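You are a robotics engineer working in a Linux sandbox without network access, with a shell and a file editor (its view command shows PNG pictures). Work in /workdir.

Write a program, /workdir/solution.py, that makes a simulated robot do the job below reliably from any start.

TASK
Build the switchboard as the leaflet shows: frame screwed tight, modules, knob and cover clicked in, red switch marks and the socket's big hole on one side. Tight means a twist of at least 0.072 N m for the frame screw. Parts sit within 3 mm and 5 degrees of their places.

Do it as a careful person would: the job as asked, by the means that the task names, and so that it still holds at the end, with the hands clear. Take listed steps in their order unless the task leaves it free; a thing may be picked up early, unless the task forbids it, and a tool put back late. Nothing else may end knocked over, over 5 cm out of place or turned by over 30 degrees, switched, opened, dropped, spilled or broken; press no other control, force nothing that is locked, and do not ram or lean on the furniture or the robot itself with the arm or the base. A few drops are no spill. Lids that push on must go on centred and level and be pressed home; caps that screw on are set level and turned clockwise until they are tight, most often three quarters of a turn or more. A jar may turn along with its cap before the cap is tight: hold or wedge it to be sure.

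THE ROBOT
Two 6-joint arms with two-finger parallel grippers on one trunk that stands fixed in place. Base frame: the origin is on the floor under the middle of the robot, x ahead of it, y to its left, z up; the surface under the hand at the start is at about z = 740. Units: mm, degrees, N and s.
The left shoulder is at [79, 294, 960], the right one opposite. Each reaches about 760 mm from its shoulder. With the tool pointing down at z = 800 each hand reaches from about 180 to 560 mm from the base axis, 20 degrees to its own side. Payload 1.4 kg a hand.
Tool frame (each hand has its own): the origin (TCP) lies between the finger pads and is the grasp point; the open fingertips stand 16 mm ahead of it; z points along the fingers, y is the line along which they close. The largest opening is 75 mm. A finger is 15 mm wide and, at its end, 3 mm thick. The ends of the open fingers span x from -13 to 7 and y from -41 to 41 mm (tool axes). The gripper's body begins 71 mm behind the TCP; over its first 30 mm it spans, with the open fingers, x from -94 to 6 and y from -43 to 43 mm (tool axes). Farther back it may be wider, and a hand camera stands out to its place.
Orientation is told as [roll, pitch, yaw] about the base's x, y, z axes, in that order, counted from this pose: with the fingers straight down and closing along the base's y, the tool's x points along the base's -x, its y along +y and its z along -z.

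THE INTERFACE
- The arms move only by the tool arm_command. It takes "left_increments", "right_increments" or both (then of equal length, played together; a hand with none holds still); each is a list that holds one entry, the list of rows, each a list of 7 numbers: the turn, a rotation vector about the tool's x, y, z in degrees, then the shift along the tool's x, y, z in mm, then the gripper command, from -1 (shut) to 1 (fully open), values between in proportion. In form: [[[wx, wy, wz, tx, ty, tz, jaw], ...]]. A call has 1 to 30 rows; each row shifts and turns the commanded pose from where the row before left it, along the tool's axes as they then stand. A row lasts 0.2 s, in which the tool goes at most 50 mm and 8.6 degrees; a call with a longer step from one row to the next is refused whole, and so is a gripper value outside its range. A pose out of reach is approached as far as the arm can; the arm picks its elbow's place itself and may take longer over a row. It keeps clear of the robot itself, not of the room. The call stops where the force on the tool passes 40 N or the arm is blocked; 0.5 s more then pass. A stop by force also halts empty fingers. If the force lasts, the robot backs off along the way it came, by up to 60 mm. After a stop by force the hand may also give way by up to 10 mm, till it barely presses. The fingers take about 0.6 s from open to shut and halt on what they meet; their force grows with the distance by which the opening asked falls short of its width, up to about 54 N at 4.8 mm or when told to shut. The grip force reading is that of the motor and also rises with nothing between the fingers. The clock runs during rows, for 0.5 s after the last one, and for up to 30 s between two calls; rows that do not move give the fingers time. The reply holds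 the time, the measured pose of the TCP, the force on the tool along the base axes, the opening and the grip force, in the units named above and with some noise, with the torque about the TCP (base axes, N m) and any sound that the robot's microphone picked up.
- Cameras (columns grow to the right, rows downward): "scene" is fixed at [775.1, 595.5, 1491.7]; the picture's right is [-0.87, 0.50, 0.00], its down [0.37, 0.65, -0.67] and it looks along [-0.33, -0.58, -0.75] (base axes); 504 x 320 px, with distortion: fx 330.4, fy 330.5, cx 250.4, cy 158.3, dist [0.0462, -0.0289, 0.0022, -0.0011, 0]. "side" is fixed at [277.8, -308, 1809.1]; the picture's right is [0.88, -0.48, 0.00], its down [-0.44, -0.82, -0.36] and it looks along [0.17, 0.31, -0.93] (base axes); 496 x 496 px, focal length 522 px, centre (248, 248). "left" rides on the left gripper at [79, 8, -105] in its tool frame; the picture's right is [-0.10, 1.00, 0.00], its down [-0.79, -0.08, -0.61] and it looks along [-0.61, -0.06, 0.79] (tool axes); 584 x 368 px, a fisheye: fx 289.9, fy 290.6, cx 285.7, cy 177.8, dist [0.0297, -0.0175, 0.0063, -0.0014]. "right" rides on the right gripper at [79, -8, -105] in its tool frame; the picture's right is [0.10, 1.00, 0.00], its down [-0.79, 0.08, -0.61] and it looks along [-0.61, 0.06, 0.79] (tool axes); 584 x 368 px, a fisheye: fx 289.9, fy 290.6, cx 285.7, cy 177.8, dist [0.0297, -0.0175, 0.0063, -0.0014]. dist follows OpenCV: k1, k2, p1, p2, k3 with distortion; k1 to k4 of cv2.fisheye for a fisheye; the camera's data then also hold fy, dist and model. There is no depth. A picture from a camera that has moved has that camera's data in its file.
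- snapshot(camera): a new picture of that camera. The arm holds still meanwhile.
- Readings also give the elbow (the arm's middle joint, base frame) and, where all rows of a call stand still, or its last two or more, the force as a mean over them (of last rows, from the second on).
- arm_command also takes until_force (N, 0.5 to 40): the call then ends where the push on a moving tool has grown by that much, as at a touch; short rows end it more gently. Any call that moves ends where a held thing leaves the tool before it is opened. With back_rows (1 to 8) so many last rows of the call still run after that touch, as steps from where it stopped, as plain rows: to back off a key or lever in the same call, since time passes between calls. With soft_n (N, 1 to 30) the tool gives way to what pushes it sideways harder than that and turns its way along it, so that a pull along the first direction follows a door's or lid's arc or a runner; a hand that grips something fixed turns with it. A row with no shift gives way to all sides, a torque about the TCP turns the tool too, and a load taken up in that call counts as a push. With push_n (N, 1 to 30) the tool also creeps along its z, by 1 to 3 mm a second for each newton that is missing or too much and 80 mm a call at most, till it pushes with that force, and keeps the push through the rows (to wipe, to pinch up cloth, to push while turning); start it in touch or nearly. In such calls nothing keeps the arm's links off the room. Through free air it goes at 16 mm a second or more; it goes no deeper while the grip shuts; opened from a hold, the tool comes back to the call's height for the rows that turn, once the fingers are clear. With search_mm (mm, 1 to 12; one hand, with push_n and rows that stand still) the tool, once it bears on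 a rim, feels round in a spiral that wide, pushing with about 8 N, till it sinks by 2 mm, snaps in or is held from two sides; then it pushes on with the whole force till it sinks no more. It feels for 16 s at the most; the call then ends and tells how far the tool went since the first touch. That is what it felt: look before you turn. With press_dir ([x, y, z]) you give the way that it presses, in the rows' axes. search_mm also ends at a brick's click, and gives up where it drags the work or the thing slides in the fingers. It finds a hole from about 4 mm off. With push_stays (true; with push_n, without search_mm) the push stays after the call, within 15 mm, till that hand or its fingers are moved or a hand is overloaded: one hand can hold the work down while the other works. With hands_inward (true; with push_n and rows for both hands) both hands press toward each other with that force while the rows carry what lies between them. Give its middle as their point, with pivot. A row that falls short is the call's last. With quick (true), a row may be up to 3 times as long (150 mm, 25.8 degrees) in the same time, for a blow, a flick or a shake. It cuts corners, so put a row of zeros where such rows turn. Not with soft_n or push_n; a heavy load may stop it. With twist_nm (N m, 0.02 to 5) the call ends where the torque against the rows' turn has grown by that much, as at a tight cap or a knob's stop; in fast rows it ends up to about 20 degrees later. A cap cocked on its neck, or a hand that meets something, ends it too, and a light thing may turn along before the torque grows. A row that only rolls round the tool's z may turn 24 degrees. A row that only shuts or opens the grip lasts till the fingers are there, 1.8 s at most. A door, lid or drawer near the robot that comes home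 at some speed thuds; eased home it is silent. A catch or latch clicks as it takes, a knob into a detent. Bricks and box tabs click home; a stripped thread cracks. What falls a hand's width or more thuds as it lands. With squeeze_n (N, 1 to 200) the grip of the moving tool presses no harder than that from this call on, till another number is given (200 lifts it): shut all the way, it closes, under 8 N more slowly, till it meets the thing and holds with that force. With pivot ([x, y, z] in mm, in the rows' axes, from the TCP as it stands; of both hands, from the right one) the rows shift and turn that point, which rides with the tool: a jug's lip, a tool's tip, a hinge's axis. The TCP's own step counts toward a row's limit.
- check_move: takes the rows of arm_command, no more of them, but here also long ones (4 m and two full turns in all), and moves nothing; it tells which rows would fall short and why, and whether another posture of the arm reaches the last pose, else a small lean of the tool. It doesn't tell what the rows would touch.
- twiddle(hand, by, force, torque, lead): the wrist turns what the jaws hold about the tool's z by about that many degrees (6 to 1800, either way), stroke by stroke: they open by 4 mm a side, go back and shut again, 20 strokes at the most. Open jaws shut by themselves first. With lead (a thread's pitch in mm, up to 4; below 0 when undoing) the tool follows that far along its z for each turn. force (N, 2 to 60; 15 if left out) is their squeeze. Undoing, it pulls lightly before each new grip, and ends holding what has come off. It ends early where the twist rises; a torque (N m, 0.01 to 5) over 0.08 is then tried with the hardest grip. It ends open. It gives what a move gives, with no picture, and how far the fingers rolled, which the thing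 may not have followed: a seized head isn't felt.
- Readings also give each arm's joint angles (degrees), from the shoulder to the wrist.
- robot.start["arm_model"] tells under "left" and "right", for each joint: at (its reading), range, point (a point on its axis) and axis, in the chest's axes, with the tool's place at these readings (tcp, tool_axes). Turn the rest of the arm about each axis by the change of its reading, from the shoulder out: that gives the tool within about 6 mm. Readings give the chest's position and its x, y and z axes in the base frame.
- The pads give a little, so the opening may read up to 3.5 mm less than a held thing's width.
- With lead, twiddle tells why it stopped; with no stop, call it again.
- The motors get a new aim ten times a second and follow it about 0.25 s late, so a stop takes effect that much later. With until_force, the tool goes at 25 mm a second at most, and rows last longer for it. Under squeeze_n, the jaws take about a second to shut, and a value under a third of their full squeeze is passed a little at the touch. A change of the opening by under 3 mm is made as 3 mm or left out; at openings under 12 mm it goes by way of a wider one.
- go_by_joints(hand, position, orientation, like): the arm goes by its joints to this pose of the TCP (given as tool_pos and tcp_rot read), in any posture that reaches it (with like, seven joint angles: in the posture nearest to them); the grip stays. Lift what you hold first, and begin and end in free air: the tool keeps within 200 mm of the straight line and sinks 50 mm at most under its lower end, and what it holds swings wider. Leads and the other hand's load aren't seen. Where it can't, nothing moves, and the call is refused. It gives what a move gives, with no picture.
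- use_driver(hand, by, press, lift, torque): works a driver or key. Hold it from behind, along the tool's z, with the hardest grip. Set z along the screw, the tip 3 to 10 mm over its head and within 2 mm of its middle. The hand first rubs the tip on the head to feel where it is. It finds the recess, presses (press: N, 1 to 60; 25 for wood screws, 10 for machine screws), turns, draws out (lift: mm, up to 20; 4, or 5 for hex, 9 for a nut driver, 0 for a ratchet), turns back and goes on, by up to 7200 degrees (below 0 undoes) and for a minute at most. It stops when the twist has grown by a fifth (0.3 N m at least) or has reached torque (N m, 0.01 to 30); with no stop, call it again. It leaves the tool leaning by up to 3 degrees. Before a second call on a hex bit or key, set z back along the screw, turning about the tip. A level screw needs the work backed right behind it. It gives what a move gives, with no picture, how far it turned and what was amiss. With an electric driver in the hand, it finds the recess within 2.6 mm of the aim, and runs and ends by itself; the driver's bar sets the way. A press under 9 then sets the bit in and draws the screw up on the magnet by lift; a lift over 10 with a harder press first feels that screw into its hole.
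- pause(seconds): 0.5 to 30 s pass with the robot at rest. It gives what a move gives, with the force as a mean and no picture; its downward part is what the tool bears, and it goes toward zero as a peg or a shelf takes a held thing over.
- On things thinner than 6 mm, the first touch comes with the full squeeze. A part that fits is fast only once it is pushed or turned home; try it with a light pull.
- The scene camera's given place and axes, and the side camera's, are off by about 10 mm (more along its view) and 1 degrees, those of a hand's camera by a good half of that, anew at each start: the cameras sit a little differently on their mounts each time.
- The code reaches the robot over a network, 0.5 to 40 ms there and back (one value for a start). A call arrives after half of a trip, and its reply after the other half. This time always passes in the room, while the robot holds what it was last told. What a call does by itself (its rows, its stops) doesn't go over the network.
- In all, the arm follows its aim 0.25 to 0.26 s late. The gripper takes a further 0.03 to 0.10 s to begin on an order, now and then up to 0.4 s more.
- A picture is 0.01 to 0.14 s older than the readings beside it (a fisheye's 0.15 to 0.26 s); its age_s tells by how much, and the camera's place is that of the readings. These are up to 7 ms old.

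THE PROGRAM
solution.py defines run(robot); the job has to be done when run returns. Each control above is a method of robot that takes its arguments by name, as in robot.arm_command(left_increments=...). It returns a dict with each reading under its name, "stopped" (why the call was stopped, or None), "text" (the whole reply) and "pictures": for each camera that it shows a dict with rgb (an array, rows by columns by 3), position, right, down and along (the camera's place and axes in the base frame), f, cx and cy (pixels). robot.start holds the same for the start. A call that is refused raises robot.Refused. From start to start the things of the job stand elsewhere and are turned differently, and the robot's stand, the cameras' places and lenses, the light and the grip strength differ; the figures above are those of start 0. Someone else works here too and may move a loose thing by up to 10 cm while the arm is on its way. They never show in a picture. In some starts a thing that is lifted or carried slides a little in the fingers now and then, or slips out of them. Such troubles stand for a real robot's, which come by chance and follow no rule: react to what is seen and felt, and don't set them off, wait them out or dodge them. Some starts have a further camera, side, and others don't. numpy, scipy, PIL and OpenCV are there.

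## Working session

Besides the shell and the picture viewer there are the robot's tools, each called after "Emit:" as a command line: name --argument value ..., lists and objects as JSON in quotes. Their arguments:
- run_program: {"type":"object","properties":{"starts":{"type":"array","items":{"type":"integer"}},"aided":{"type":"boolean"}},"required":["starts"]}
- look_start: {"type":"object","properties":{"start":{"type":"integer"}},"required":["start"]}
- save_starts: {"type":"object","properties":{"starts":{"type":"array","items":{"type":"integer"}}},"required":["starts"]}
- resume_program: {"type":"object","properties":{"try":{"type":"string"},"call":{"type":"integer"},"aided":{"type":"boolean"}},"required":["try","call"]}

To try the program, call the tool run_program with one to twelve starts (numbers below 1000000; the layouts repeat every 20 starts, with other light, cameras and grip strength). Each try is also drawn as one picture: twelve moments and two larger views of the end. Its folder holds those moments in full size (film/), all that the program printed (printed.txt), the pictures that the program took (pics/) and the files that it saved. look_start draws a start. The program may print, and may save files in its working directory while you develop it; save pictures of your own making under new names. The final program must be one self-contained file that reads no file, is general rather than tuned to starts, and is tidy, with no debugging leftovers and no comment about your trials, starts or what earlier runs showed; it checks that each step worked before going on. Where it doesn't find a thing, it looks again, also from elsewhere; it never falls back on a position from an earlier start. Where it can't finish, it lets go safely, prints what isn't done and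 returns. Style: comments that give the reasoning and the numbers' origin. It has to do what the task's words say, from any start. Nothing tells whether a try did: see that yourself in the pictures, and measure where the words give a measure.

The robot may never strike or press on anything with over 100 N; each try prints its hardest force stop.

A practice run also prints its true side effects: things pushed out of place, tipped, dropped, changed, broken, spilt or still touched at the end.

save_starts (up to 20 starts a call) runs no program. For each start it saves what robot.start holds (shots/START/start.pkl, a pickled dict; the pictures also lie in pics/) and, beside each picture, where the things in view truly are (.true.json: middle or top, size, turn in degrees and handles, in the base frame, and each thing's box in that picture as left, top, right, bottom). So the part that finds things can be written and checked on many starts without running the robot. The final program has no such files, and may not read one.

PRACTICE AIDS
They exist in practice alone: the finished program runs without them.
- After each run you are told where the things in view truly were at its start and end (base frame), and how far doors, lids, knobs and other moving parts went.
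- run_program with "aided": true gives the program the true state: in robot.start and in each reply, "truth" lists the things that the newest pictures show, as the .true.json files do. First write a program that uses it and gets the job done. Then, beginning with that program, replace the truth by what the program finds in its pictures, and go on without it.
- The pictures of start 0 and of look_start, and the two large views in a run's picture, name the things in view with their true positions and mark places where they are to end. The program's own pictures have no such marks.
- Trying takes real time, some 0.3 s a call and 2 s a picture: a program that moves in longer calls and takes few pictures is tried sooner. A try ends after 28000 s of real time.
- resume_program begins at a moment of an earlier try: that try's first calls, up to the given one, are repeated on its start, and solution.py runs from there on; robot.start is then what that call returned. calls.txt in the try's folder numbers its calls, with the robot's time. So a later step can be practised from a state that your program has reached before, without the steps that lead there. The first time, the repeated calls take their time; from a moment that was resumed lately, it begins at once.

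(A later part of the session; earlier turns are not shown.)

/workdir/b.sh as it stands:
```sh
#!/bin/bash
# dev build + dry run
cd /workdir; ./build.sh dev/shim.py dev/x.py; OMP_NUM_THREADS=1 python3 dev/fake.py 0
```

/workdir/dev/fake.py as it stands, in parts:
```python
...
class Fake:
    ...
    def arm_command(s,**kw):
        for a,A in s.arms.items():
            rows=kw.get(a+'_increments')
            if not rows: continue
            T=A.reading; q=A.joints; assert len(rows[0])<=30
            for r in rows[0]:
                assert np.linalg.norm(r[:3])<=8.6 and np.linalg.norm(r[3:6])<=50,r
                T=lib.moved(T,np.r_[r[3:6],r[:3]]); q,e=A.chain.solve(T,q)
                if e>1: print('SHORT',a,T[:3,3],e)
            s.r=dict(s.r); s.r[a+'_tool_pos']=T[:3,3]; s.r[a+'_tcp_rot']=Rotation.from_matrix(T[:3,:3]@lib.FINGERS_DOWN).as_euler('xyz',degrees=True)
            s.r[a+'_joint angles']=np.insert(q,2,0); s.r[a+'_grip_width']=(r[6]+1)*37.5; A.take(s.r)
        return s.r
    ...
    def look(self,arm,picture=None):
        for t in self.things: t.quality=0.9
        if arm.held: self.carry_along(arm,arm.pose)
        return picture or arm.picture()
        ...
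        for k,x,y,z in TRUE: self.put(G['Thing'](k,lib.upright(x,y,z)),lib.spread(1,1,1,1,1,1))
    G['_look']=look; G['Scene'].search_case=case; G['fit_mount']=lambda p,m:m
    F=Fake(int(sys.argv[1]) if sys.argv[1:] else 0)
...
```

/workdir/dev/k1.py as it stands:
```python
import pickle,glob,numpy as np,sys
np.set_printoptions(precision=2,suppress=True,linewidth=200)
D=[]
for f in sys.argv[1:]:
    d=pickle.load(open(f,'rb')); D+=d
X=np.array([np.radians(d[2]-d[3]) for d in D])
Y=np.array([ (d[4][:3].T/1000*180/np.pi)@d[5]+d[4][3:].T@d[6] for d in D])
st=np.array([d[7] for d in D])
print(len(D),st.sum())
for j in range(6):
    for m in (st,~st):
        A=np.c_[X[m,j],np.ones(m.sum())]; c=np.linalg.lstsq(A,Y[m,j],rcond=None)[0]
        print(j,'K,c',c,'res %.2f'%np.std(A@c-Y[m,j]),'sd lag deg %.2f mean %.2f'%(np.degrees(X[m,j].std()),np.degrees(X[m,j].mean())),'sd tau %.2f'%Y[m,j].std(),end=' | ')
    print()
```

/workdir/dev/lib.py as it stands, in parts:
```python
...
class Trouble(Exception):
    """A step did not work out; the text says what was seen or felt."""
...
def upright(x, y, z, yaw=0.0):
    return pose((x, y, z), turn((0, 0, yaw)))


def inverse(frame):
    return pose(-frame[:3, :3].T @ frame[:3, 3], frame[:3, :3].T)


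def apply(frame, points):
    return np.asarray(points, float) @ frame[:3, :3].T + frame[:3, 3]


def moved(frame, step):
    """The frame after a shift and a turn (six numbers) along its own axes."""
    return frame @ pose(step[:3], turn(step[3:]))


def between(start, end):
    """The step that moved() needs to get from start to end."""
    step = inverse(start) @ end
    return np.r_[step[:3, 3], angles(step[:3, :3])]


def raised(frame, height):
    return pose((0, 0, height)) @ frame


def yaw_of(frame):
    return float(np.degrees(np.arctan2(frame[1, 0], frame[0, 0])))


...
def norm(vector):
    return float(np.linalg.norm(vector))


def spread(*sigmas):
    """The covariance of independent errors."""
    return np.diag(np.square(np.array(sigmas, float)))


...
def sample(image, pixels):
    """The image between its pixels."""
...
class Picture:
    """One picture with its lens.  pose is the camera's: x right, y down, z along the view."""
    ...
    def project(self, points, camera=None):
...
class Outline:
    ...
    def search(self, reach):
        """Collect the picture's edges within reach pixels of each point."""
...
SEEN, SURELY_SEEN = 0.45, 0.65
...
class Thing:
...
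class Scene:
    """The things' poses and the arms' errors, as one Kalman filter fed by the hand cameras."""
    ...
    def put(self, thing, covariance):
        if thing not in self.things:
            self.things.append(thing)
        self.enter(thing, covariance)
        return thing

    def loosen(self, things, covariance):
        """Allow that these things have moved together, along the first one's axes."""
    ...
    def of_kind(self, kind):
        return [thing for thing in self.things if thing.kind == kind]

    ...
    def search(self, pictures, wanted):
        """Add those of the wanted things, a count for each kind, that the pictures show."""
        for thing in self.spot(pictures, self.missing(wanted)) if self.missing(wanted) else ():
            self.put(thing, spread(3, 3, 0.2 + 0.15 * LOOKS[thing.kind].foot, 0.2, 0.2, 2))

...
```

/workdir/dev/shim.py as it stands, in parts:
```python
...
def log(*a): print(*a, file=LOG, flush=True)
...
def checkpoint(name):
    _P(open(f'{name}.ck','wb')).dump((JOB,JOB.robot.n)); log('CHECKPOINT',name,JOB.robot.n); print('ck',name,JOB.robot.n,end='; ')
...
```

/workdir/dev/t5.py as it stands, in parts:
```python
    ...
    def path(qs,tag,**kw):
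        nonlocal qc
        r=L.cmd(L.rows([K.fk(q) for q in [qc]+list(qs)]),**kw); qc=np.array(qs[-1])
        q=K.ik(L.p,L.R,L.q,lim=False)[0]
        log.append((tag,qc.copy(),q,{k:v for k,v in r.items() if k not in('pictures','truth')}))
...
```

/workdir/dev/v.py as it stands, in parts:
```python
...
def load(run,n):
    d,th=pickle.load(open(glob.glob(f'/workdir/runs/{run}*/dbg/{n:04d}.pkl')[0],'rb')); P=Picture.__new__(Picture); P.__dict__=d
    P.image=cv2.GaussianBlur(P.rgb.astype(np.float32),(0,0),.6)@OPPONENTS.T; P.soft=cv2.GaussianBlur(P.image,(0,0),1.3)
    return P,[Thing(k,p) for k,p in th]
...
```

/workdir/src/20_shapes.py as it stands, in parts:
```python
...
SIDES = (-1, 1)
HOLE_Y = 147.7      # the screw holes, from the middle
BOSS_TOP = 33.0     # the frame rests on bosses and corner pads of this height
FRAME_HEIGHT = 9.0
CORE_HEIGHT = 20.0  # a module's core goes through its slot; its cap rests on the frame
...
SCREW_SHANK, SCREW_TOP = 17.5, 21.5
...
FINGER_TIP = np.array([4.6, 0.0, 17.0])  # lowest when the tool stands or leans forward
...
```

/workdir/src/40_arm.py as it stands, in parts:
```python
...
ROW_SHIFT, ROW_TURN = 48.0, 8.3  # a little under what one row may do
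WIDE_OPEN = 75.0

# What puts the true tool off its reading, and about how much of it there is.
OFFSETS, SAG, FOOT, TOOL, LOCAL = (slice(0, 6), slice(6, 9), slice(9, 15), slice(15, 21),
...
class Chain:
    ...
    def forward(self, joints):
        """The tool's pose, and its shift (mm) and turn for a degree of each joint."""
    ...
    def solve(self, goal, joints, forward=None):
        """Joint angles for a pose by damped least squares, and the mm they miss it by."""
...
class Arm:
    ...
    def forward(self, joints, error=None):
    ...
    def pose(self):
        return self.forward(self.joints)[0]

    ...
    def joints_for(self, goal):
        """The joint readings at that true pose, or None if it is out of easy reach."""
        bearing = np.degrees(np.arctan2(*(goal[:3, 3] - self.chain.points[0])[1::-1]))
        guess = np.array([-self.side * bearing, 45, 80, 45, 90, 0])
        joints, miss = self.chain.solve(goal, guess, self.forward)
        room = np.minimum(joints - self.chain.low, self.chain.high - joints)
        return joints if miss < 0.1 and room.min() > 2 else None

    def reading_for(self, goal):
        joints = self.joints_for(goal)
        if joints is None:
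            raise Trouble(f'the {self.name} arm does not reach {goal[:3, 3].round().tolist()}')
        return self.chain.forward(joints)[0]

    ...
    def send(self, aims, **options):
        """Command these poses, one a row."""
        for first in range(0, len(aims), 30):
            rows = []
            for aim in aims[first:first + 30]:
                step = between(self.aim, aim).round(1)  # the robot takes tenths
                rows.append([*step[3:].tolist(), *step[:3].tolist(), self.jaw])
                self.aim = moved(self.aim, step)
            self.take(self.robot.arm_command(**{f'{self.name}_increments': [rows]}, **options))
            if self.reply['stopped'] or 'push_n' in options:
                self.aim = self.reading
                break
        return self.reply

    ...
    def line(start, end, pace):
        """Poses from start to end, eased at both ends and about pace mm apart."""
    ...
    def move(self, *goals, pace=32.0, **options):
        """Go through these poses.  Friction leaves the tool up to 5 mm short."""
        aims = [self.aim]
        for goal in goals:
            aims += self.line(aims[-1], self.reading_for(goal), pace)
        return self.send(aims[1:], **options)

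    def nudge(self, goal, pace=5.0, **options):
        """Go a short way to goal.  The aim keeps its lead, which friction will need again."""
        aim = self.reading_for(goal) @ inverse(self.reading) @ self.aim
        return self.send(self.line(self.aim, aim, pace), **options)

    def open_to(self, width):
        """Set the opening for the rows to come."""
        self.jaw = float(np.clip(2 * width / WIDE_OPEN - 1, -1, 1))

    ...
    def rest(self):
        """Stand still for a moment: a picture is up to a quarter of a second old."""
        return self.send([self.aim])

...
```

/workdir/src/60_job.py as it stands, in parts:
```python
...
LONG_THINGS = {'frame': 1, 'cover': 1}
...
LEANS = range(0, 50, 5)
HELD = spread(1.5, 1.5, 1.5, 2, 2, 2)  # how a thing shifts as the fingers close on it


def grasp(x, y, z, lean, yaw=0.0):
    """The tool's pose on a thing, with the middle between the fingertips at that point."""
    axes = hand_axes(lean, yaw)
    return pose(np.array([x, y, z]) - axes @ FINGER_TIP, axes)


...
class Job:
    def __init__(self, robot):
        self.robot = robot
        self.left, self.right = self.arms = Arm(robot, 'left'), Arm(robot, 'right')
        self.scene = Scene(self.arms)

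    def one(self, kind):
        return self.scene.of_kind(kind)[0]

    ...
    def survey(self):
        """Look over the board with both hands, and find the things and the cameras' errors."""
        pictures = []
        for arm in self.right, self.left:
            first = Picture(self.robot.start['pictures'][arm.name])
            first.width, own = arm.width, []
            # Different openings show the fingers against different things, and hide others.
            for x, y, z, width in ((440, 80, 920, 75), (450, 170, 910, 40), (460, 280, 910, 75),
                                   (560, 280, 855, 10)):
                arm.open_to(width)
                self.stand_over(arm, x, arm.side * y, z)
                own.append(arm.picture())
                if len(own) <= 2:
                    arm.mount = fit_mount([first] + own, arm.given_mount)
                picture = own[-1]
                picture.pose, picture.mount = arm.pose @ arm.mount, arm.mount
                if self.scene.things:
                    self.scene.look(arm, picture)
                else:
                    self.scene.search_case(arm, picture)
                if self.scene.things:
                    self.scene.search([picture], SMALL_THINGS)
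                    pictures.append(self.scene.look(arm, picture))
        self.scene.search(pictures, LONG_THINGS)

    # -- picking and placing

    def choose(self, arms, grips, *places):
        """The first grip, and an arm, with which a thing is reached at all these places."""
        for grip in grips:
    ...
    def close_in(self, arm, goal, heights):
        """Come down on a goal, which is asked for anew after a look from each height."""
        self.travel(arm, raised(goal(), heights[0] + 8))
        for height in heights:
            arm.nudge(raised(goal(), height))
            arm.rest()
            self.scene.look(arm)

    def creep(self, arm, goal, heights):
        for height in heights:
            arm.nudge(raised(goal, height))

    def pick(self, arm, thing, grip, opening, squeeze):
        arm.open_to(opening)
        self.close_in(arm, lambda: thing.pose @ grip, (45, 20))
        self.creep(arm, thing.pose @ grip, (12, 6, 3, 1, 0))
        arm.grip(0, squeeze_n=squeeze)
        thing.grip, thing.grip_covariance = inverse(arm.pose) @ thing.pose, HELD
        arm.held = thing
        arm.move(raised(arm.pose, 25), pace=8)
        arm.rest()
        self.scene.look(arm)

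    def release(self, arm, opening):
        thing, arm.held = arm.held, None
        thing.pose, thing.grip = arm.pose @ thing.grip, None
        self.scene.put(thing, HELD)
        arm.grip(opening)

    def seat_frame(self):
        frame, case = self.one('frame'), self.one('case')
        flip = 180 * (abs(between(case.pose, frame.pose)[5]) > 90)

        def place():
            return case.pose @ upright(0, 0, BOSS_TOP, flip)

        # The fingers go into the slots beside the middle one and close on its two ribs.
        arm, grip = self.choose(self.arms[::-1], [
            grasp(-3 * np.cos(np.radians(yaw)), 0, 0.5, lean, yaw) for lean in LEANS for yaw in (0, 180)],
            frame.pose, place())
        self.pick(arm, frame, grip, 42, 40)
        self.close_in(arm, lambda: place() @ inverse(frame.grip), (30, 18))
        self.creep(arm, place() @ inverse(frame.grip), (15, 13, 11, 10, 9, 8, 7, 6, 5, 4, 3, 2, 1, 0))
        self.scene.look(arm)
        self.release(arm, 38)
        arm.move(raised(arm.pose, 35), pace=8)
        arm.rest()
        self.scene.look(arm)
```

```bash
cd /workdir; grep -vE "r 1 " runs/021_start0/log.txt | cut -c1-110; python3 dev/k1.py runs/021_start0/data.pkl
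```

```text
228 r 3 tip [ 473.1 -224.7  820.7] lag [-1.8 -0.4  1.4] F [-2.2 -0.5 -0.8] Tz 0.03 w 0.0 g 41.8  {'squeeze_n':
229 r 22 tip [ 448.3 -221.1  817. ] lag [-0.7 -1.   2.9] F [ 6.9  0.8 -1.6] Tz 0.06 w 0.0 g 41.8  
231 r 3 tip [ 447.7 -222.9  799.7] lag [-3.  -1.4 -2.8] F [ 0.2 -1.   1.3] Tz 0.02 w 0.0 g 42.3 miss [ 0.1 -0.
235 r 3 tip [ 448.3 -222.9  791.1] lag [-3.4 -1.2 -8.9] F [2.3 0.6 3.3] Tz 0.06 w 0.0 g 41.6  
237 r 3 tip [ 448.2 -222.9  790.8] lag [ -3.4  -1.2 -16.6] F [3.3 0.7 7.9] Tz 0.01 w 0.0 g 41.5  
239 r 3 tip [ 448.1 -222.9  790.7] lag [ -3.3  -1.2 -24.6] F [ 4.8  1.4 10.5] Tz 0.01 w 0.0 g 41.8  
241 r 3 tip [ 447.7 -222.8  790.5] lag [ -2.9  -1.3 -32.4] F [ 4.3  0.5 12.9] Tz 0.04 w 0.0 g 41.5  
243 r 3 tip [ 447.7 -222.3  790.3] lag [ -3.   -1.7 -40.2] F [ 3.6  0.8 15.3] Tz 0.03 w 0.0 g 41.8  
245 r 3 tip [ 447.7 -222.3  790. ] lag [ -3.   -1.7 -47.9] F [ 0.1  0.3 19.3] Tz 0.03 w 0.0 g 42.2  
247 r 3 tip [ 448.  -222.3  789.9] lag [ -3.4  -1.6 -55.9] F [ 0.5  0.4 21.4] Tz 0.01 w 0.0 g 41.9  
249 r 3 tip [ 448.  -222.2  789.8] lag [ -3.4  -1.7 -63.8] F [-1.4 -0.6 25.3] Tz -0.02 w 0.0 g 41.4  
250 r 7 tip [ 444.2 -223.2  795.5] lag [ 0.3 -0.9  4.6] F [-0.5  0.4 -0.8] Tz 0.01 w 0.0 g 41.7  
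252 r 5 tip [ 449.5 -223.7  818.3] lag [-1.8  1.6  1.6] F [ 6.7  1.5 -0.8] Tz -0.04 w 0.0 g 42.0  
254 r 2 tip [ 446.7 -222.7  800.4] lag [-1.9  1.1 -2.3] F [-0.1 -0.5  0.6] Tz 0.04 w 0.0 g 41.7 miss [-0.8 -0.
258 r 3 tip [ 446.3 -222.2  791. ] lag [-0.9  0.8 -8.6] F [-1.8 -1.3  5.5] Tz 0.0 w 0.0 g 42.3  
260 r 3 tip [ 446.7 -222.   790.4] lag [ -1.3   0.6 -16.1] F [-2.9 -1.1  9.8] Tz 0.02 w 0.0 g 41.9  
262 r 3 tip [ 447.1 -222.   790.2] lag [ -1.6   0.6 -23.8] F [-5.5 -0.5 15.1] Tz 0.0 w 0.0 g 41.6  
264 r 3 tip [ 447.7 -222.2  789.9] lag [ -2.2   0.8 -31.5] F [-8.2 -1.2 18.8] Tz -0.04 w 0.0 g 41.6  
266 r 3 tip [ 447.9 -222.2  789.7] lag [ -2.3   0.8 -39.3] F [-11.5  -2.1  25.6] Tz -0.01 w 0.0 g 41.3  
267 r 5 tip [ 443.9 -223.4  793.6] lag [1.3 1.9 6.6] F [ 0.   0.6 -1.7] Tz 0.02 w 0.0 g 41.3  
271 r 3 tip [ 446.7 -222.5  800.4] lag [-2.7 -0.5 -2.1] F [-4.3 -0.7  1.1] Tz -0.02 w 0.0 g 41.3 miss [-1.  -0
275 r 3 tip [ 448.7 -220.7  790.7] lag [-4.5  1.4 -7.1] F [-0.5 -1.9  5. ] Tz 0.0 w 0.0 g 41.5  
277 r 3 tip [ 448.6 -220.3  790.4] lag [ -6.3   3.4 -14.8] F [ 0.3 -0.8  9.9] Tz 0.04 w 0.0 g 41.4  
279 r 3 tip [ 448.7 -219.7  790. ] lag [ -8.3   5.2 -22.3] F [-1.8 -1.3 15.6] Tz 0.01 w 0.0 g 41.1  
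281 r 3 tip [ 448.7 -219.5  789.8] lag [-10.2   7.4 -30.1] F [-4.7 -1.1 19.1] Tz 0.02 w 0.0 g 41.3  
283 r 3 tip [ 448.7 -219.4  789.9] lag [-12.1   9.7 -38.2] F [-7.4 -3.2 25.3] Tz 0.06 w 0.0 g 41.1  
284 r 5 tip [ 445.4 -222.1  795.8] lag [0.6 0.3 5.5] F [-0.5  0.1 -1.3] Tz -0.02 w 0.0 g 42.0  
286 r 9 tip [449.4  70.8 823.1] lag [-1.2  1.2 -3. ] F [-4.2 -5.3 -0.2] Tz 0.06 w 0.0 g 41.7  
288 r 3 tip [448.6  70.9 800.5] lag [-3.2  0.1 -5.9] F [0.  0.1 0.8] Tz 0.01 w 0.0 g 41.6 miss [ 0.5 -1.   0.5
289 r 2 tip [447.1  71.1 794.2] lag [-2.2  0.8 -5.1] F [-1.2 -1.9  0.1] Tz 0.05 w 0.0 g 41.1 miss [-1.  -0.8 -
292 r 3 tip [451.4  73.8 791.7] lag [ -3.4  -2.1 -12.6] F [-1.4 -2.2  3.2] Tz 0.01 w 0.0 g 41.2  
294 r 3 tip [452.2  73.  791.2] lag [ -2.3  -2.4 -20.1] F [-3.6 -1.5  6. ] Tz -0.02 w 0.0 g 41.2  
296 r 3 tip [452.6  73.  790.9] lag [ -0.7  -3.5 -27.9] F [-5.3 -3.6  7.9] Tz -0.04 w 0.0 g 41.5  
298 r 3 tip [452.9  73.1 790.6] lag [  1.   -4.6 -35.6] F [-7.1 -4.8 10.2] Tz -0.02 w 0.0 g 41.6  
300 r 3 tip [454.   73.9 790. ] lag [  1.9  -6.5 -43. ] F [-7.3 -4.6 12.9] Tz -0.04 w 0.0 g 41.7  
302 r 3 tip [454.9  74.5 789.8] lag [  2.9  -8.1 -50.8] F [-9.7 -5.  15. ] Tz -0.03 w 0.0 g 41.5  
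304 r 3 tip [456.2  75.  789.5] lag [  3.6  -9.7 -58.4] F [-11.6  -5.   17.4] Tz -0.04 w 0.0 g 41.7  
306 r 3 tip [458.9  76.  789.4] lag [  3.  -11.7 -66.2] F [-11.2  -5.3  20.2] Tz -0.04 w 0.0 g 41.5  
307 r 7 tip [449.2  71.3 793. ] lag [-3.3  1.3  3.8] F [ 3.2  1.8 -2.7] Tz 0.06 w 0.0 g 41.5  
81 69
0 K,c [-69.85   0.24] res 0.30 sd lag deg 0.43 mean 0.05 sd tau 0.60 | 0 K,c [-4.01 -0.08] res 0.23 sd lag deg 0.18 mean 0.25 sd tau 0.23 | 
1 K,c [-75.04  -0.52] res 0.96 sd lag deg 2.18 mean 2.58 sd tau 3.02 | 1 K,c [-7.52  0.14] res 0.46 sd lag deg 0.63 mean -0.13 sd tau 0.47 | 
2 K,c [-73.18   0.26] res 0.72 sd lag deg 1.06 mean 1.40 sd tau 1.54 | 2 K,c [-140.17    0.21] res 0.86 sd lag deg 0.30 mean 0.08 sd tau 1.12 | 
3 K,c [-9.49 -0.01] res 0.67 sd lag deg 2.85 mean -3.19 sd tau 0.82 | 3 K,c [47.94 -0.23] res 0.89 sd lag deg 0.22 mean 0.22 sd tau 0.91 | 
4 K,c [-11.83   0.06] res 0.11 sd lag deg 0.60 mean 0.11 sd tau 0.17 | 4 K,c [ 6.88 -0.03] res 0.08 sd lag deg 0.22 mean 0.41 sd tau 0.08 | 
5 K,c [-7.76  0.01] res 0.05 sd lag deg 0.35 mean 0.39 sd tau 0.07 | 5 K,c [-3.38 -0.01] res 0.07 sd lag deg 0.20 mean 0.29 sd tau 0.07 | 
```

```bash
cd /workdir
grep TEXT runs/020_start0/log.txt | cut -c1-500; ls runs/010_start2/pics; ls runs/009_start18/pics; cat dev/mont.py; ls shots/*/pics/000_side.png
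```

```text
234    TEXT stops so far: 1, the hardest at 42 N | stopped in row 1 (right hand): the force on the tool passed its limit at 42 N (the readings are from after the stop); the commanded pose is now the measured one
000_left.json
000_left.png
000_right.json
000_right.png
000_scene.json
000_scene.png
000_side.json
000_side.png
005_right.json
005_right.png
008_right.json
008_right.png
011_right.json
011_right.png
015_right.json
015_right.png
020_left.json
020_left.png
023_left.json
023_left.png
026_left.json
026_left.png
030_left.json
030_left.png
000_left.json
000_left.png
000_right.json
000_right.png
000_scene.json
000_scene.png
000_side.json
000_side.png
004_right.json
004_right.png
008_right.json
008_right.png
011_right.json
011_right.png
014_right.json
014_right.png
import sys
from PIL import Image, ImageDraw
def mont(files,out,cols=2,scale=1.0,rot=False):
    ims=[Image.open(f).convert('RGB') for f in files]
    if rot: ims=[i.rotate(180) for i in ims]
    w=int(max(i.size[0] for i in ims)*scale); h=int(max(i.size[1] for i in ims)*scale)
    W=Image.new('RGB',(w*cols,h*((len(ims)+cols-1)//cols)))
    for k,(i,f) in enumerate(zip(ims,files)):
        i=i.resize((int(i.size[0]*scale),int(i.size[1]*scale)),Image.LANCZOS)
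        ImageDraw.Draw(i).text((3,3),f.split('/')[-1],fill=(255,0,0))
        W.paste(i,((k%cols)*w,(k//cols)*h))
    W.save(out)
if __name__=='__main__':
    mont(sys.argv[5:],sys.argv[1],int(sys.argv[2]),float(sys.argv[3]),int(sys.argv[4]))
shots/0/pics/000_side.png
shots/1/pics/000_side.png
shots/10/pics/000_side.png
shots/11/pics/000_side.png
shots/12/pics/000_side.png
shots/13/pics/000_side.png
shots/14/pics/000_side.png
shots/15/pics/000_side.png
shots/16/pics/000_side.png
shots/17/pics/000_side.png
shots/18/pics/000_side.png
shots/19/pics/000_side.png
shots/2/pics/000_side.png
shots/3/pics/000_side.png
shots/4/pics/000_side.png
shots/5/pics/000_side.png
shots/6/pics/000_side.png
shots/7/pics/000_side.png
shots/8/pics/000_side.png
shots/9/pics/000_side.png
```

```bash
cd /workdir; cat > dev/leaf.py <<'EOF'
import sys,pickle,numpy as np,cv2
sys.path.insert(0,'/workdir/dev'); import lib
tiles=[]
for n in range(20):
    s=pickle.load(open(f'shots/{n}/start.pkl','rb')); P=lib.Picture(s['pictures']['side'])
    y,x=np.meshgrid(np.linspace(150,-300,300),np.linspace(1,0,150))
    pts=np.stack([765+x*110,y,745+x*270],-1)
    t=lib.sample(P.rgb,P.project(pts)).astype(np.uint8).copy(); cv2.putText(t,str(n),(3,12),0,.45,(255,0,0)); tiles.append(t)
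cv2.imwrite('m.png',np.vstack([np.hstack(tiles[i:i+4]) for i in range(0,20,4)])[...,::-1])
EOF
python3 dev/leaf.py
```

```text
(no output)
```

View /workdir/m.png

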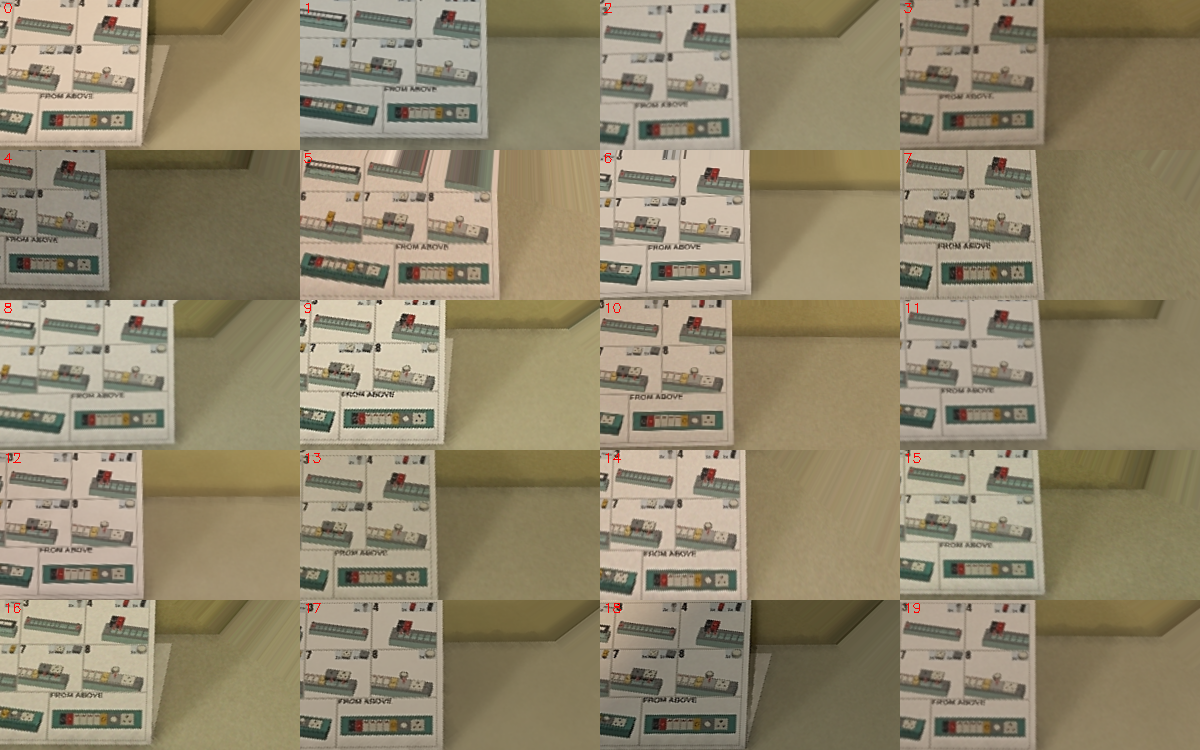

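```bash
cd /workdir
python3 - <<'EOF'
import re
p='src/20_shapes.py'; s=open(p).read()
s=s.replace("BOSS_TOP = 33.0 ","BOSS_TOP = 34.0 ").replace("FRAME_HEIGHT = 9.0","FRAME_HEIGHT = 9.6").replace("HOLE_Y = 147.7","HOLE_Y = 147.5")
open(p,'w').write(s)
p='src/40_arm.py'; s=open(p).read()
s=s.replace("WIDE_OPEN = 75.0\n","WIDE_OPEN = 75.0\nSTIFFNESS = np.array([80, 80, 80, 10, 10, 10])  # N m a radian: the force read against the lag\n")
s=s.replace("""            if self.reply['stopped'] or 'push_n' in options:
                self.aim = self.reading
""","""            if self.reply['stopped']:  # a stop sets the aim to where the tool is
                self.aim = self.reading
""")
s=s.replace('''    def open_to(self, width):''','''    def sweep(self, goals, **options):
        """Go through poses that lie no more than a row apart."""
        aims = [self.reading_for(goal) for goal in goals]
        return self.send(self.line(self.aim, aims[0], 5) + aims[1:], **options)

    @property
    def lead(self):
        """How far the aim lies under the tool: up to 6 mm on the way down, more at a touch."""
        return self.reading[2, 3] - self.aim[2, 3]

    def pushing(self, aim, force, point):
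        """That aim, led on so that the soft joints put this force on a point of the tool."""
        joints = self.chain.solve(aim, self.joints)[0]
        tool, gains = self.forward(self.joints)
        moment = np.cross(tool[:3, :3] @ point, force)
        torques = (np.degrees(force @ gains[:3]) + moment @ gains[3:]) / 1000
        return self.chain.forward(joints + np.degrees(torques / STIFFNESS))[0]

    def open_to(self, width):''')
open(p,'w').write(s)
EOF
python3 - <<'EOF'
p='/workdir/src/60_job.py'; s=open(p).read()
i=s.index("    def creep(self")
s=s[:i]+'''    def creep(self, arm, goal, heights):
        """Come down through these heights over goal; a touch on the way ends it."""
        for height in heights:
            if arm.nudge(raised(goal, height))['stopped'] or arm.lead > TOUCH:
                return False
        return True

    def pick(self, arm, thing, grip, opening, width):
        arm.open_to(opening)
        self.close_in(arm, lambda: thing.pose @ grip, (45, 20))
        if thing.quality < SEEN:
            raise Trouble(f'the {thing.kind} is not where it was')
        self.creep(arm, thing.pose @ grip, (12, 6, 3, 1, 0))
        before = arm.pose
        arm.grip(0, squeeze_n=200)
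        if not width - 4.5 < arm.width < width + 2:
            raise Trouble(f'the fingers closed to {arm.width} mm on the {thing.kind}')
        # The pads centre the thing between them and turn it square to their faces.
        off = between(grip, inverse(thing.pose) @ before)
        thing.grip = inverse(moved(grip, off * [1, 0, 1, 0, 1, 0]))
        thing.grip_covariance = GRIPPED
        arm.held = thing
        arm.move(raised(arm.pose, 25), pace=8)
        arm.rest()
        self.scene.look(arm)

    def release(self, arm, opening):
        thing, arm.held = arm.held, None
        thing.pose, thing.grip = arm.pose @ thing.grip, None
        self.scene.put(thing, HELD)
        arm.send([raised(arm.aim, max(0.0, arm.lead - 1))])
        arm.grip(opening)

    def jostled(self):
        """The case has a millimetre of play between its rails."""
        self.scene.loosen([self.one('case'), *self.built], spread(0.7, 0.7, 0, 0, 0, 0.2))

    def withdraw(self, arm, height=25):
        arm.move(raised(arm.pose, height), pace=8)
        arm.rest()
        self.jostled()
        self.scene.look(arm)

    def insert(self, arm, rim, depth):
        """Lower the held thing until its foot is that deep under rim()."""
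        def goal():
            return rim() @ inverse(arm.held.grip)

        self.close_in(arm, goal, (24, 12))
        for offset in PECKS:
            aim = pose((*offset, 0)) @ goal()
            if self.creep(arm, aim, (8, 5.5, 4, 3, 2, 1, 0, -1, -2, -3, -4)) and arm.pose[2, 3] < aim[2, 3] - 2:
                self.creep(arm, aim, np.linspace(-4, -depth, 4)[1:])
                return
            arm.move(raised(goal(), 16), pace=8)
            arm.nudge(raised(goal(), 11))
            arm.rest()
            self.jostled()
            self.scene.look(arm)
        raise Trouble(f'the {arm.held.kind} does not go in')

    def press(self, where, arms):
        """Press straight down there with shut fingers, harder and harder, until it clicks."""
        arm, tip = self.choose(arms, [grasp(0, 0, 0, lean) for lean in LEANS], where())
        arm.open_to(0)
        self.close_in(arm, lambda: where() @ tip, (14,))
        self.creep(arm, where() @ tip, np.arange(8, -14, -1.5))
        touch = arm.aim
        for force in PRESSES:
            aims = arm.line(arm.aim, arm.pushing(touch, np.array([0, 0, -force]), FINGER_TIP), 5)
            reply = arm.send(aims + aims[-1:] * 2)
            if 'click' in reply['text'] or reply['stopped']:
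                break
        arm.send(arm.line(arm.aim, touch, 12) if not reply['stopped'] else [arm.aim])
        self.withdraw(arm)
        return 'click' in reply['text']

    # -- the leaflet's steps

    def seat_frame(self):
        frame, case = self.one('frame'), self.one('case')
        flip = 180 * (abs(between(case.pose, frame.pose)[5]) > 90)

        def place():
            return case.pose @ upright(0, 0, BOSS_TOP, flip)

        # The fingers go into the slots beside the middle one and close on its two ribs.
        arm, grip = self.choose(self.arms[::-1], [
            grasp(-3 * np.cos(np.radians(yaw)), 0, 0.5, lean, yaw) for lean in LEANS for yaw in (0, 180)],
            frame.pose, place())
        self.pick(arm, frame, grip, 42, 27.4)
        self.close_in(arm, lambda: place() @ inverse(frame.grip), (30, 18))
        self.creep(arm, place() @ inverse(frame.grip), (15, 13, 11, 10, 9, 8, 7, 6, 5, 4, 3, 2, 1, 0))
        self.scene.look(arm)
        self.release(arm, 38)
        self.built.append(frame)
        self.withdraw(arm, 35)

    def hole(self, side):
        """The mouth of a screw hole, turned as the base frame is."""
        mouth = self.one('frame').pose @ pose((0, side * HOLE_Y, FRAME_HEIGHT))
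        return mouth @ upright(0, 0, 0, -yaw_of(mouth))

    def loose(self, kind):
        return [thing for thing in self.scene.of_kind(kind) if thing not in self.built]

    def set_screw(self, side):
        screw = max(self.loose('screw'), key=lambda thing: thing.pose[1, 3])
        arm, grip = self.choose(self.arms[::-1], [grasp(-1.5, 0, 14.5, lean) for lean in LEANS],
                                screw.pose, self.hole(side))
        self.pick(arm, screw, grip, 22, 9)
        self.insert(arm, lambda: self.hole(side), 10)
        self.release(arm, 22)
        screw.pose = raised(self.hole(side), -13)
        self.scene.put(screw, spread(0.5, 0.5, 2, 1, 1, 0.1))
        self.built.append(screw)
        self.withdraw(arm)

    def tighten(self, side):
        screw = min(self.scene.of_kind('screw'),
                    key=lambda thing: norm((thing.pose - self.hole(side))[:3, 3]))
        arm = self.left if self.hole(side)[1, 3] > 0 else self.right

        def tool(yaw, z):
            return self.hole(side) @ upright(0, 0, 0, yaw) @ grasp(-2, 0, z, lean)

        def arc(start, end, z):
            return [tool(yaw, z) for yaw in np.linspace(start, end, int(abs(end - start) / 7.8) + 2)[1:]]

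        away = self.hole(side)[:3, 3] - arm.chain.points[0]
        bearing = np.degrees(np.arctan2(away[1], away[0]))
        first, last = bearing + 105, bearing - 105
        for lean in LEANS:
            if all(arm.joints_for(pose(away * [0.02, 0.02, 0]) @ goal) is not None
                   for goal in arc(first, last, 25)):
                break
        arm.open_to(22)
        self.close_in(arm, lambda: tool(last, 0), (25,))
        for start, end in (last, bearing), (bearing, first):
            arm.sweep(arc(start, end, 25))
            arm.rest()
            self.scene.look(arm)
        self.creep(arm, tool(first, 0.7), (12, 6, 3))
        for _ in range(STROKES):
            self.creep(arm, tool(first, 0.7), (1, 0, 0))
            arm.grip(0, squeeze_n=200)
            firm = arm.sweep(arc(first, last, 0.4), twist_nm=0.09)['stopped']
            arm.grip(22)
            arm.sweep(arc(bearing + (yaw_of(arm.pose @ inverse(tool(0, 0))) - bearing + 180) % 360 - 180, first, 3))
            arm.rest()
            self.jostled()
            self.scene.loosen([screw], spread(0.1, 0.1, 0.7, 0.1, 0.1, 0.1))
            self.scene.look(arm)
            gap = between(self.hole(side), screw.pose)[2] + SCREW_SHANK
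            if firm and gap < 1.5:
                break
        self.creep(arm, tool(first, 0.7), (1, 0, 0))
        arm.grip(0, squeeze_n=200)
        arm.sweep(arc(first, first - 70, 0.4), twist_nm=0.13)
        arm.grip(22)
        self.withdraw(arm)

    def fit_module(self, kind, y):
        frame = self.one('frame')
        thing = min(self.loose(kind), key=lambda thing: norm((thing.pose - frame.pose)[:3, 3]))
        flip = 0 if kind in ('switch', 'socket') else 180 * (abs(between(frame.pose, thing.pose)[5]) > 90)

        def rim():
            return frame.pose @ upright(0, y, FRAME_HEIGHT, flip)

        arm, grip = self.choose(self.arms, [
            grasp(-2 * np.cos(np.radians(yaw)), 0, 21.5, lean, yaw) for lean in LEANS for yaw in (0, 180)],
            thing.pose, rim())
        width = 2 * thing.shape.most[1]
        self.pick(arm, thing, grip, width + 18, width)
        self.insert(arm, rim, 9)
        self.release(arm, width + 10)
        thing.pose = raised(rim(), 2 - CORE_HEIGHT)
        self.scene.put(thing, spread(0.4, 0.4, 3, 1, 1, 0.5))
        self.built.append(thing)
        self.withdraw(arm)
        top = thing.shape.most[2] - CORE_HEIGHT
        self.scene.loosen([thing], spread(0.2, 0.2, 1, 0.5, 0.5, 0.2))
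        return self.press(lambda: raised(frame.pose @ upright(-14 * (kind == 'dimmer'), y, FRAME_HEIGHT), (10 if kind == 'dimmer' else top) + 2), [arm])
'''
s=s.replace("HELD = spread(1.5, 1.5, 1.5, 2, 2, 2)  # how a thing shifts as the fingers close on it\n","""HELD = spread(1.5, 1.5, 1.5, 2, 2, 2)  # how a thing shifts as the fingers let go
GRIPPED = spread(0.4, 0.2, 0.4, 0.7, 3, 0.5)
TOUCH = 10.0  # mm of lead: about 3 N more than friction takes
PRESSES = (8, 14, 20, 26, 32)
STROKES = 18
PECKS = [(0, 0), (0, 0), (0.7, 0), (-0.7, 0), (0, 0.6), (0, -0.6), (1.4, 0), (-1.4, 0)]
LAYOUT = [('fuse', 125), ('indicator', 100), ('switch', 75), ('switch', 50), ('switch', 25),
          ('switch', 0), ('bell', -25), ('dimmer', -62.5), ('socket', -112.5)]
""")
s=s.replace("        self.scene = Scene(self.arms)\n","        self.scene = Scene(self.arms)\n        self.built = []\n")
s=s.replace("        self.scene.search(pictures, LONG_THINGS)\n","""        self.scene.search(pictures, LONG_THINGS)
        block = self.one('block').pose
        for side in SIDES:
            self.scene.put(Thing('screw', upright(*apply(block, (0, 20 * side, 0)))),
                           spread(1.5, 1.5, 0.5, 1, 1, 0.1))
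""")
open(p,'w').write(s)
EOF
cat > dev/x.py <<'EOF'
RESUME=None
def steps(job):
    job.survey(); checkpoint('survey')
    job.seat_frame(); checkpoint('frame')
    job.set_screw(-1); checkpoint('s1')
    job.set_screw(1); checkpoint('s2')
    job.tighten(1); checkpoint('t1')
    job.tighten(-1); checkpoint('t2')
    for k,(kind,y) in enumerate(LAYOUT[:2]):
        log('RESULT',kind,job.fit_module(kind,y)); checkpoint(f'm{k}')
EOF
python3 - <<'EOF'
p='/workdir/dev/fake.py'; s=open(p).read()
s=s.replace("s.r[a+'_grip_width']=(r[6]+1)*37.5;","s.r[a+'_grip_width']=(r[6]+1)*37.5 if r[6]>-1 else getattr(s,'w',0);")
s=s.replace("    G['_look']=look;","""    _pick=G['Job'].pick
    def pick(self,arm,thing,grip,opening,width): F.w=width-1; return _pick(self,arm,thing,grip,opening,width)
    G['Job'].pick=pick
    G['_look']=look;""")
open(p,'w').write(s)
EOF
./b.sh; grep -c . /tmp/log.txt; grep -n "TRUE" dev/s4.py | head -3
```

```text
ck survey 26; ck frame 72; ck s1 116; ck s2 160; ck t1 345; ck t2 531; ck m0 603; ck m1 674; real 12 s
fake ok
707
1:# localise all survey pictures against the TRUE layout; keeps them in /tmp/loc.pkl
4:TRUE=[('case',470,-75,748),('rails',470,-75,748),('frame',575,-75,758),('cover',680,-75,758),('fuse',460,145,748),('bell',460,205,748),('indicator',460,265,748),
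6:def true_things(): return [Thing(k,upright(x,y,z)) for k,x,y,z in TRUE]
```

Emit:
run_program --starts '[0,2,5]' --aided true

```text
start 0: the program ran to its end; ended at 1074 s after 707 calls; force stops 0; side effects: none; picture: runs/022_start0/film.png
truly, at the start (base frame, mm): module frame middle [575.0, -75.0, 763.0], turned -90.0 degrees; fuse module middle [460.0, 145.0, 765.0], turned -90.0 degrees; indicator module middle [460.0, 265.0, 765.0], turned -90.0 degrees; switch module middle [550.0, 145.0, 765.0], turned -90.0 degrees; switch module middle [550.0, 205.0, 765.0], turned -90.0 degrees; switch module middle [550.0, 265.0, 765.0], turned -90.0 degrees; switch module middle [640.0, 205.0, 765.0], turned -90.0 degrees; bell module middle [460.0, 205.0, 765.0], turned -90.0 degrees; dimmer module middle [460.0, -310.0, 768.0], turned -90.0 degrees; socket module middle [460.0, -395.0, 763.0], turned -90.0 degrees; dimmer knob middle [545.0, -310.0, 756.0], turned -90.0 degrees; cover plate middle [680.0, -75.0, 763.0], turned -90.0 degrees; switchboard case middle [470.0, -75.0, 768.0], turned -90.0 degrees; yellow t-shirt middle [549.0, 492.0, 772.0], its own corners (two of the hem, then the upper outer ends) [[545.0, 571.0, 741.0], [553.0, 499.0, 741.0], [451.0, 443.0, 741.0], [626.0, 547.0, 741.0]], the middle of its top edge [526.0, 408.0, 745.0], 20% lying open; switchboard board middle [570.0, -75.0, 749.0], turned -90.0 degrees
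truly, at the end (base frame, mm): module frame middle [470.0, -74.0, 787.0], turned -90.0 degrees; frame screw middle [469.0, -222.0, 785.0], turned -109.0 degrees; frame screw middle [471.0, 74.0, 785.0], turned -101.0 degrees; fuse module middle [471.0, 51.0, 789.0], turned -90.0 degrees; indicator module middle [470.0, 27.0, 793.0], turned -90.0 degrees; switch module middle [550.0, 145.0, 765.0], turned -90.0 degrees; switch module middle [550.0, 205.0, 765.0], turned -90.0 degrees; switch module middle [636.0, 273.0, 765.0], turned -88.0 degrees; switch module middle [640.0, 205.0, 765.0], turned -90.0 degrees; bell module middle [460.0, 205.0, 765.0], turned -90.0 degrees; dimmer module middle [460.0, -310.0, 768.0], turned -90.0 degrees; socket module middle [460.0, -395.0, 763.0], turned -90.0 degrees; dimmer knob middle [545.0, -310.0, 756.0], turned -90.0 degrees; cover plate middle [680.0, -75.0, 763.0], turned -90.0 degrees; switchboard case middle [470.0, -74.0, 768.0], turned -90.0 degrees; switchboard board middle [570.0, -75.0, 749.0], turned -90.0 degrees
ck survey 26; ck frame 72; ck s1 192; ck s2 251; ck t1 437; ck t2 587; ck m0 648; ck m1 707; real 1782 s

start 2: the program ran to its end; ended at 904 s after 605 calls; force stops 0; side effects: none; picture: runs/022_start2/film.png
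truly, at the start (base frame, mm): module frame middle [575.0, -75.0, 763.0], turned -90.0 degrees; fuse module middle [460.0, 145.0, 765.0], turned -90.0 degrees; indicator module middle [460.0, 265.0, 765.0], turned -90.0 degrees; switch module middle [550.0, 145.0, 765.0], turned -90.0 degrees; switch module middle [550.0, 205.0, 765.0], turned -90.0 degrees; switch module middle [550.0, 265.0, 765.0], turned -90.0 degrees; switch module middle [640.0, 205.0, 765.0], turned -90.0 degrees; bell module middle [460.0, 205.0, 765.0], turned -90.0 degrees; dimmer module middle [460.0, -310.0, 768.0], turned -90.0 degrees; socket module middle [460.0, -395.0, 763.0], turned -90.0 degrees; dimmer knob middle [545.0, -310.0, 756.0], turned -90.0 degrees; cover plate middle [680.0, -75.0, 763.0], turned -90.0 degrees; yellow t-shirt middle [549.0, 492.0, 772.0], its own corners (two of the hem, then the upper outer ends) [[545.0, 571.0, 741.0], [553.0, 499.0, 741.0], [451.0, 443.0, 741.0], [626.0, 547.0, 741.0]], the middle of its top edge [526.0, 408.0, 745.0], 20% lying open
truly, at the end (base frame, mm): module frame middle [471.0, -75.0, 787.0], turned -90.0 degrees; frame screw middle [470.0, -222.0, 785.0], turned -96.0 degrees; frame screw middle [470.0, 74.0, 785.0], turned -81.0 degrees; fuse module middle [471.0, 50.0, 789.0], turned -90.0 degrees; indicator module middle [471.0, 25.0, 789.0], turned -90.0 degrees; switch module middle [550.0, 145.0, 765.0], turned -90.0 degrees; switch module middle [550.0, 205.0, 765.0], turned -90.0 degrees; switch module middle [550.0, 265.0, 765.0], turned -90.0 degrees; switch module middle [640.0, 205.0, 765.0], turned -90.0 degrees; bell module middle [460.0, 205.0, 765.0], turned -90.0 degrees; dimmer module middle [460.0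, -310.0, 768.0], turned -90.0 degrees; socket module middle [460.0, -395.0, 763.0], turned -90.0 degrees; dimmer knob middle [545.0, -310.0, 756.0], turned -90.0 degrees; cover plate middle [680.0, -75.0, 763.0], turned -90.0 degrees; switchboard case middle [470.0, -74.0, 768.0], turned -90.0 degrees; switchboard board middle [570.0, -75.0, 749.0], turned -90.0 degrees
ck survey 26; ck frame 72; ck s1 132; ck s2 191; ck t1 332; ck t2 455; ck m0 531; ck m1 605; real 1574 s

start 5: the program ran to its end; ended at 876 s after 595 calls; force stops 0; side effects: none; picture: runs/022_start5/film.png
truly, at the start (base frame, mm): module frame middle [575.0, -75.0, 763.0], turned -90.0 degrees; fuse module middle [460.0, 145.0, 765.0], turned -90.0 degrees; indicator module middle [460.0, 265.0, 765.0], turned -90.0 degrees; switch module middle [550.0, 145.0, 765.0], turned -90.0 degrees; switch module middle [550.0, 205.0, 765.0], turned -90.0 degrees; switch module middle [550.0, 265.0, 765.0], turned -90.0 degrees; switch module middle [640.0, 205.0, 765.0], turned -90.0 degrees; bell module middle [460.0, 205.0, 765.0], turned -90.0 degrees; dimmer module middle [460.0, -310.0, 768.0], turned -90.0 degrees; socket module middle [460.0, -395.0, 763.0], turned -90.0 degrees; dimmer knob middle [545.0, -310.0, 756.0], turned -90.0 degrees; cover plate middle [680.0, -75.0, 763.0], turned -90.0 degrees; switchboard case middle [470.0, -75.0, 768.0], turned -90.0 degrees; switchboard board middle [570.0, -75.0, 749.0], turned -90.0 degrees; yellow t-shirt middle [549.0, 492.0, 772.0], its own corners (two of the hem, then the upper outer ends) [[545.0, 571.0, 741.0], [553.0, 499.0, 741.0], [451.0, 443.0, 741.0], [626.0, 547.0, 741.0]], the middle of its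 top edge [526.0, 408.0, 745.0], 20% lying open
truly, at the end (base frame, mm): module frame middle [471.0, -74.0, 787.0], turned -90.0 degrees; frame screw middle [471.0, -222.0, 785.0], turned -104.0 degrees; frame screw middle [471.0, 74.0, 785.0], turned -95.0 degrees; fuse module middle [470.0, 51.0, 789.0], turned -90.0 degrees; indicator module middle [470.0, 26.0, 789.0], turned -90.0 degrees; switch module middle [550.0, 145.0, 765.0], turned -90.0 degrees; switch module middle [550.0, 205.0, 765.0], turned -90.0 degrees; switch module middle [550.0, 265.0, 765.0], turned -90.0 degrees; switch module middle [640.0, 205.0, 765.0], turned -90.0 degrees; bell module middle [460.0, 205.0, 765.0], turned -90.0 degrees; dimmer module middle [460.0, -310.0, 768.0], turned -90.0 degrees; socket module middle [460.0, -395.0, 763.0], turned -90.0 degrees; dimmer knob middle [545.0, -310.0, 756.0], turned -90.0 degrees; cover plate middle [680.0, -75.0, 763.0], turned -90.0 degrees; switchboard case middle [471.0, -74.0, 768.0], turned -90.0 degrees; switchboard board middle [570.0, -75.0, 749.0], turned -90.0 degrees
ck survey 26; ck frame 72; ck s1 147; ck s2 221; ck t1 344; ck t2 476; ck m0 536; ck m1 595; real 1446 s
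```

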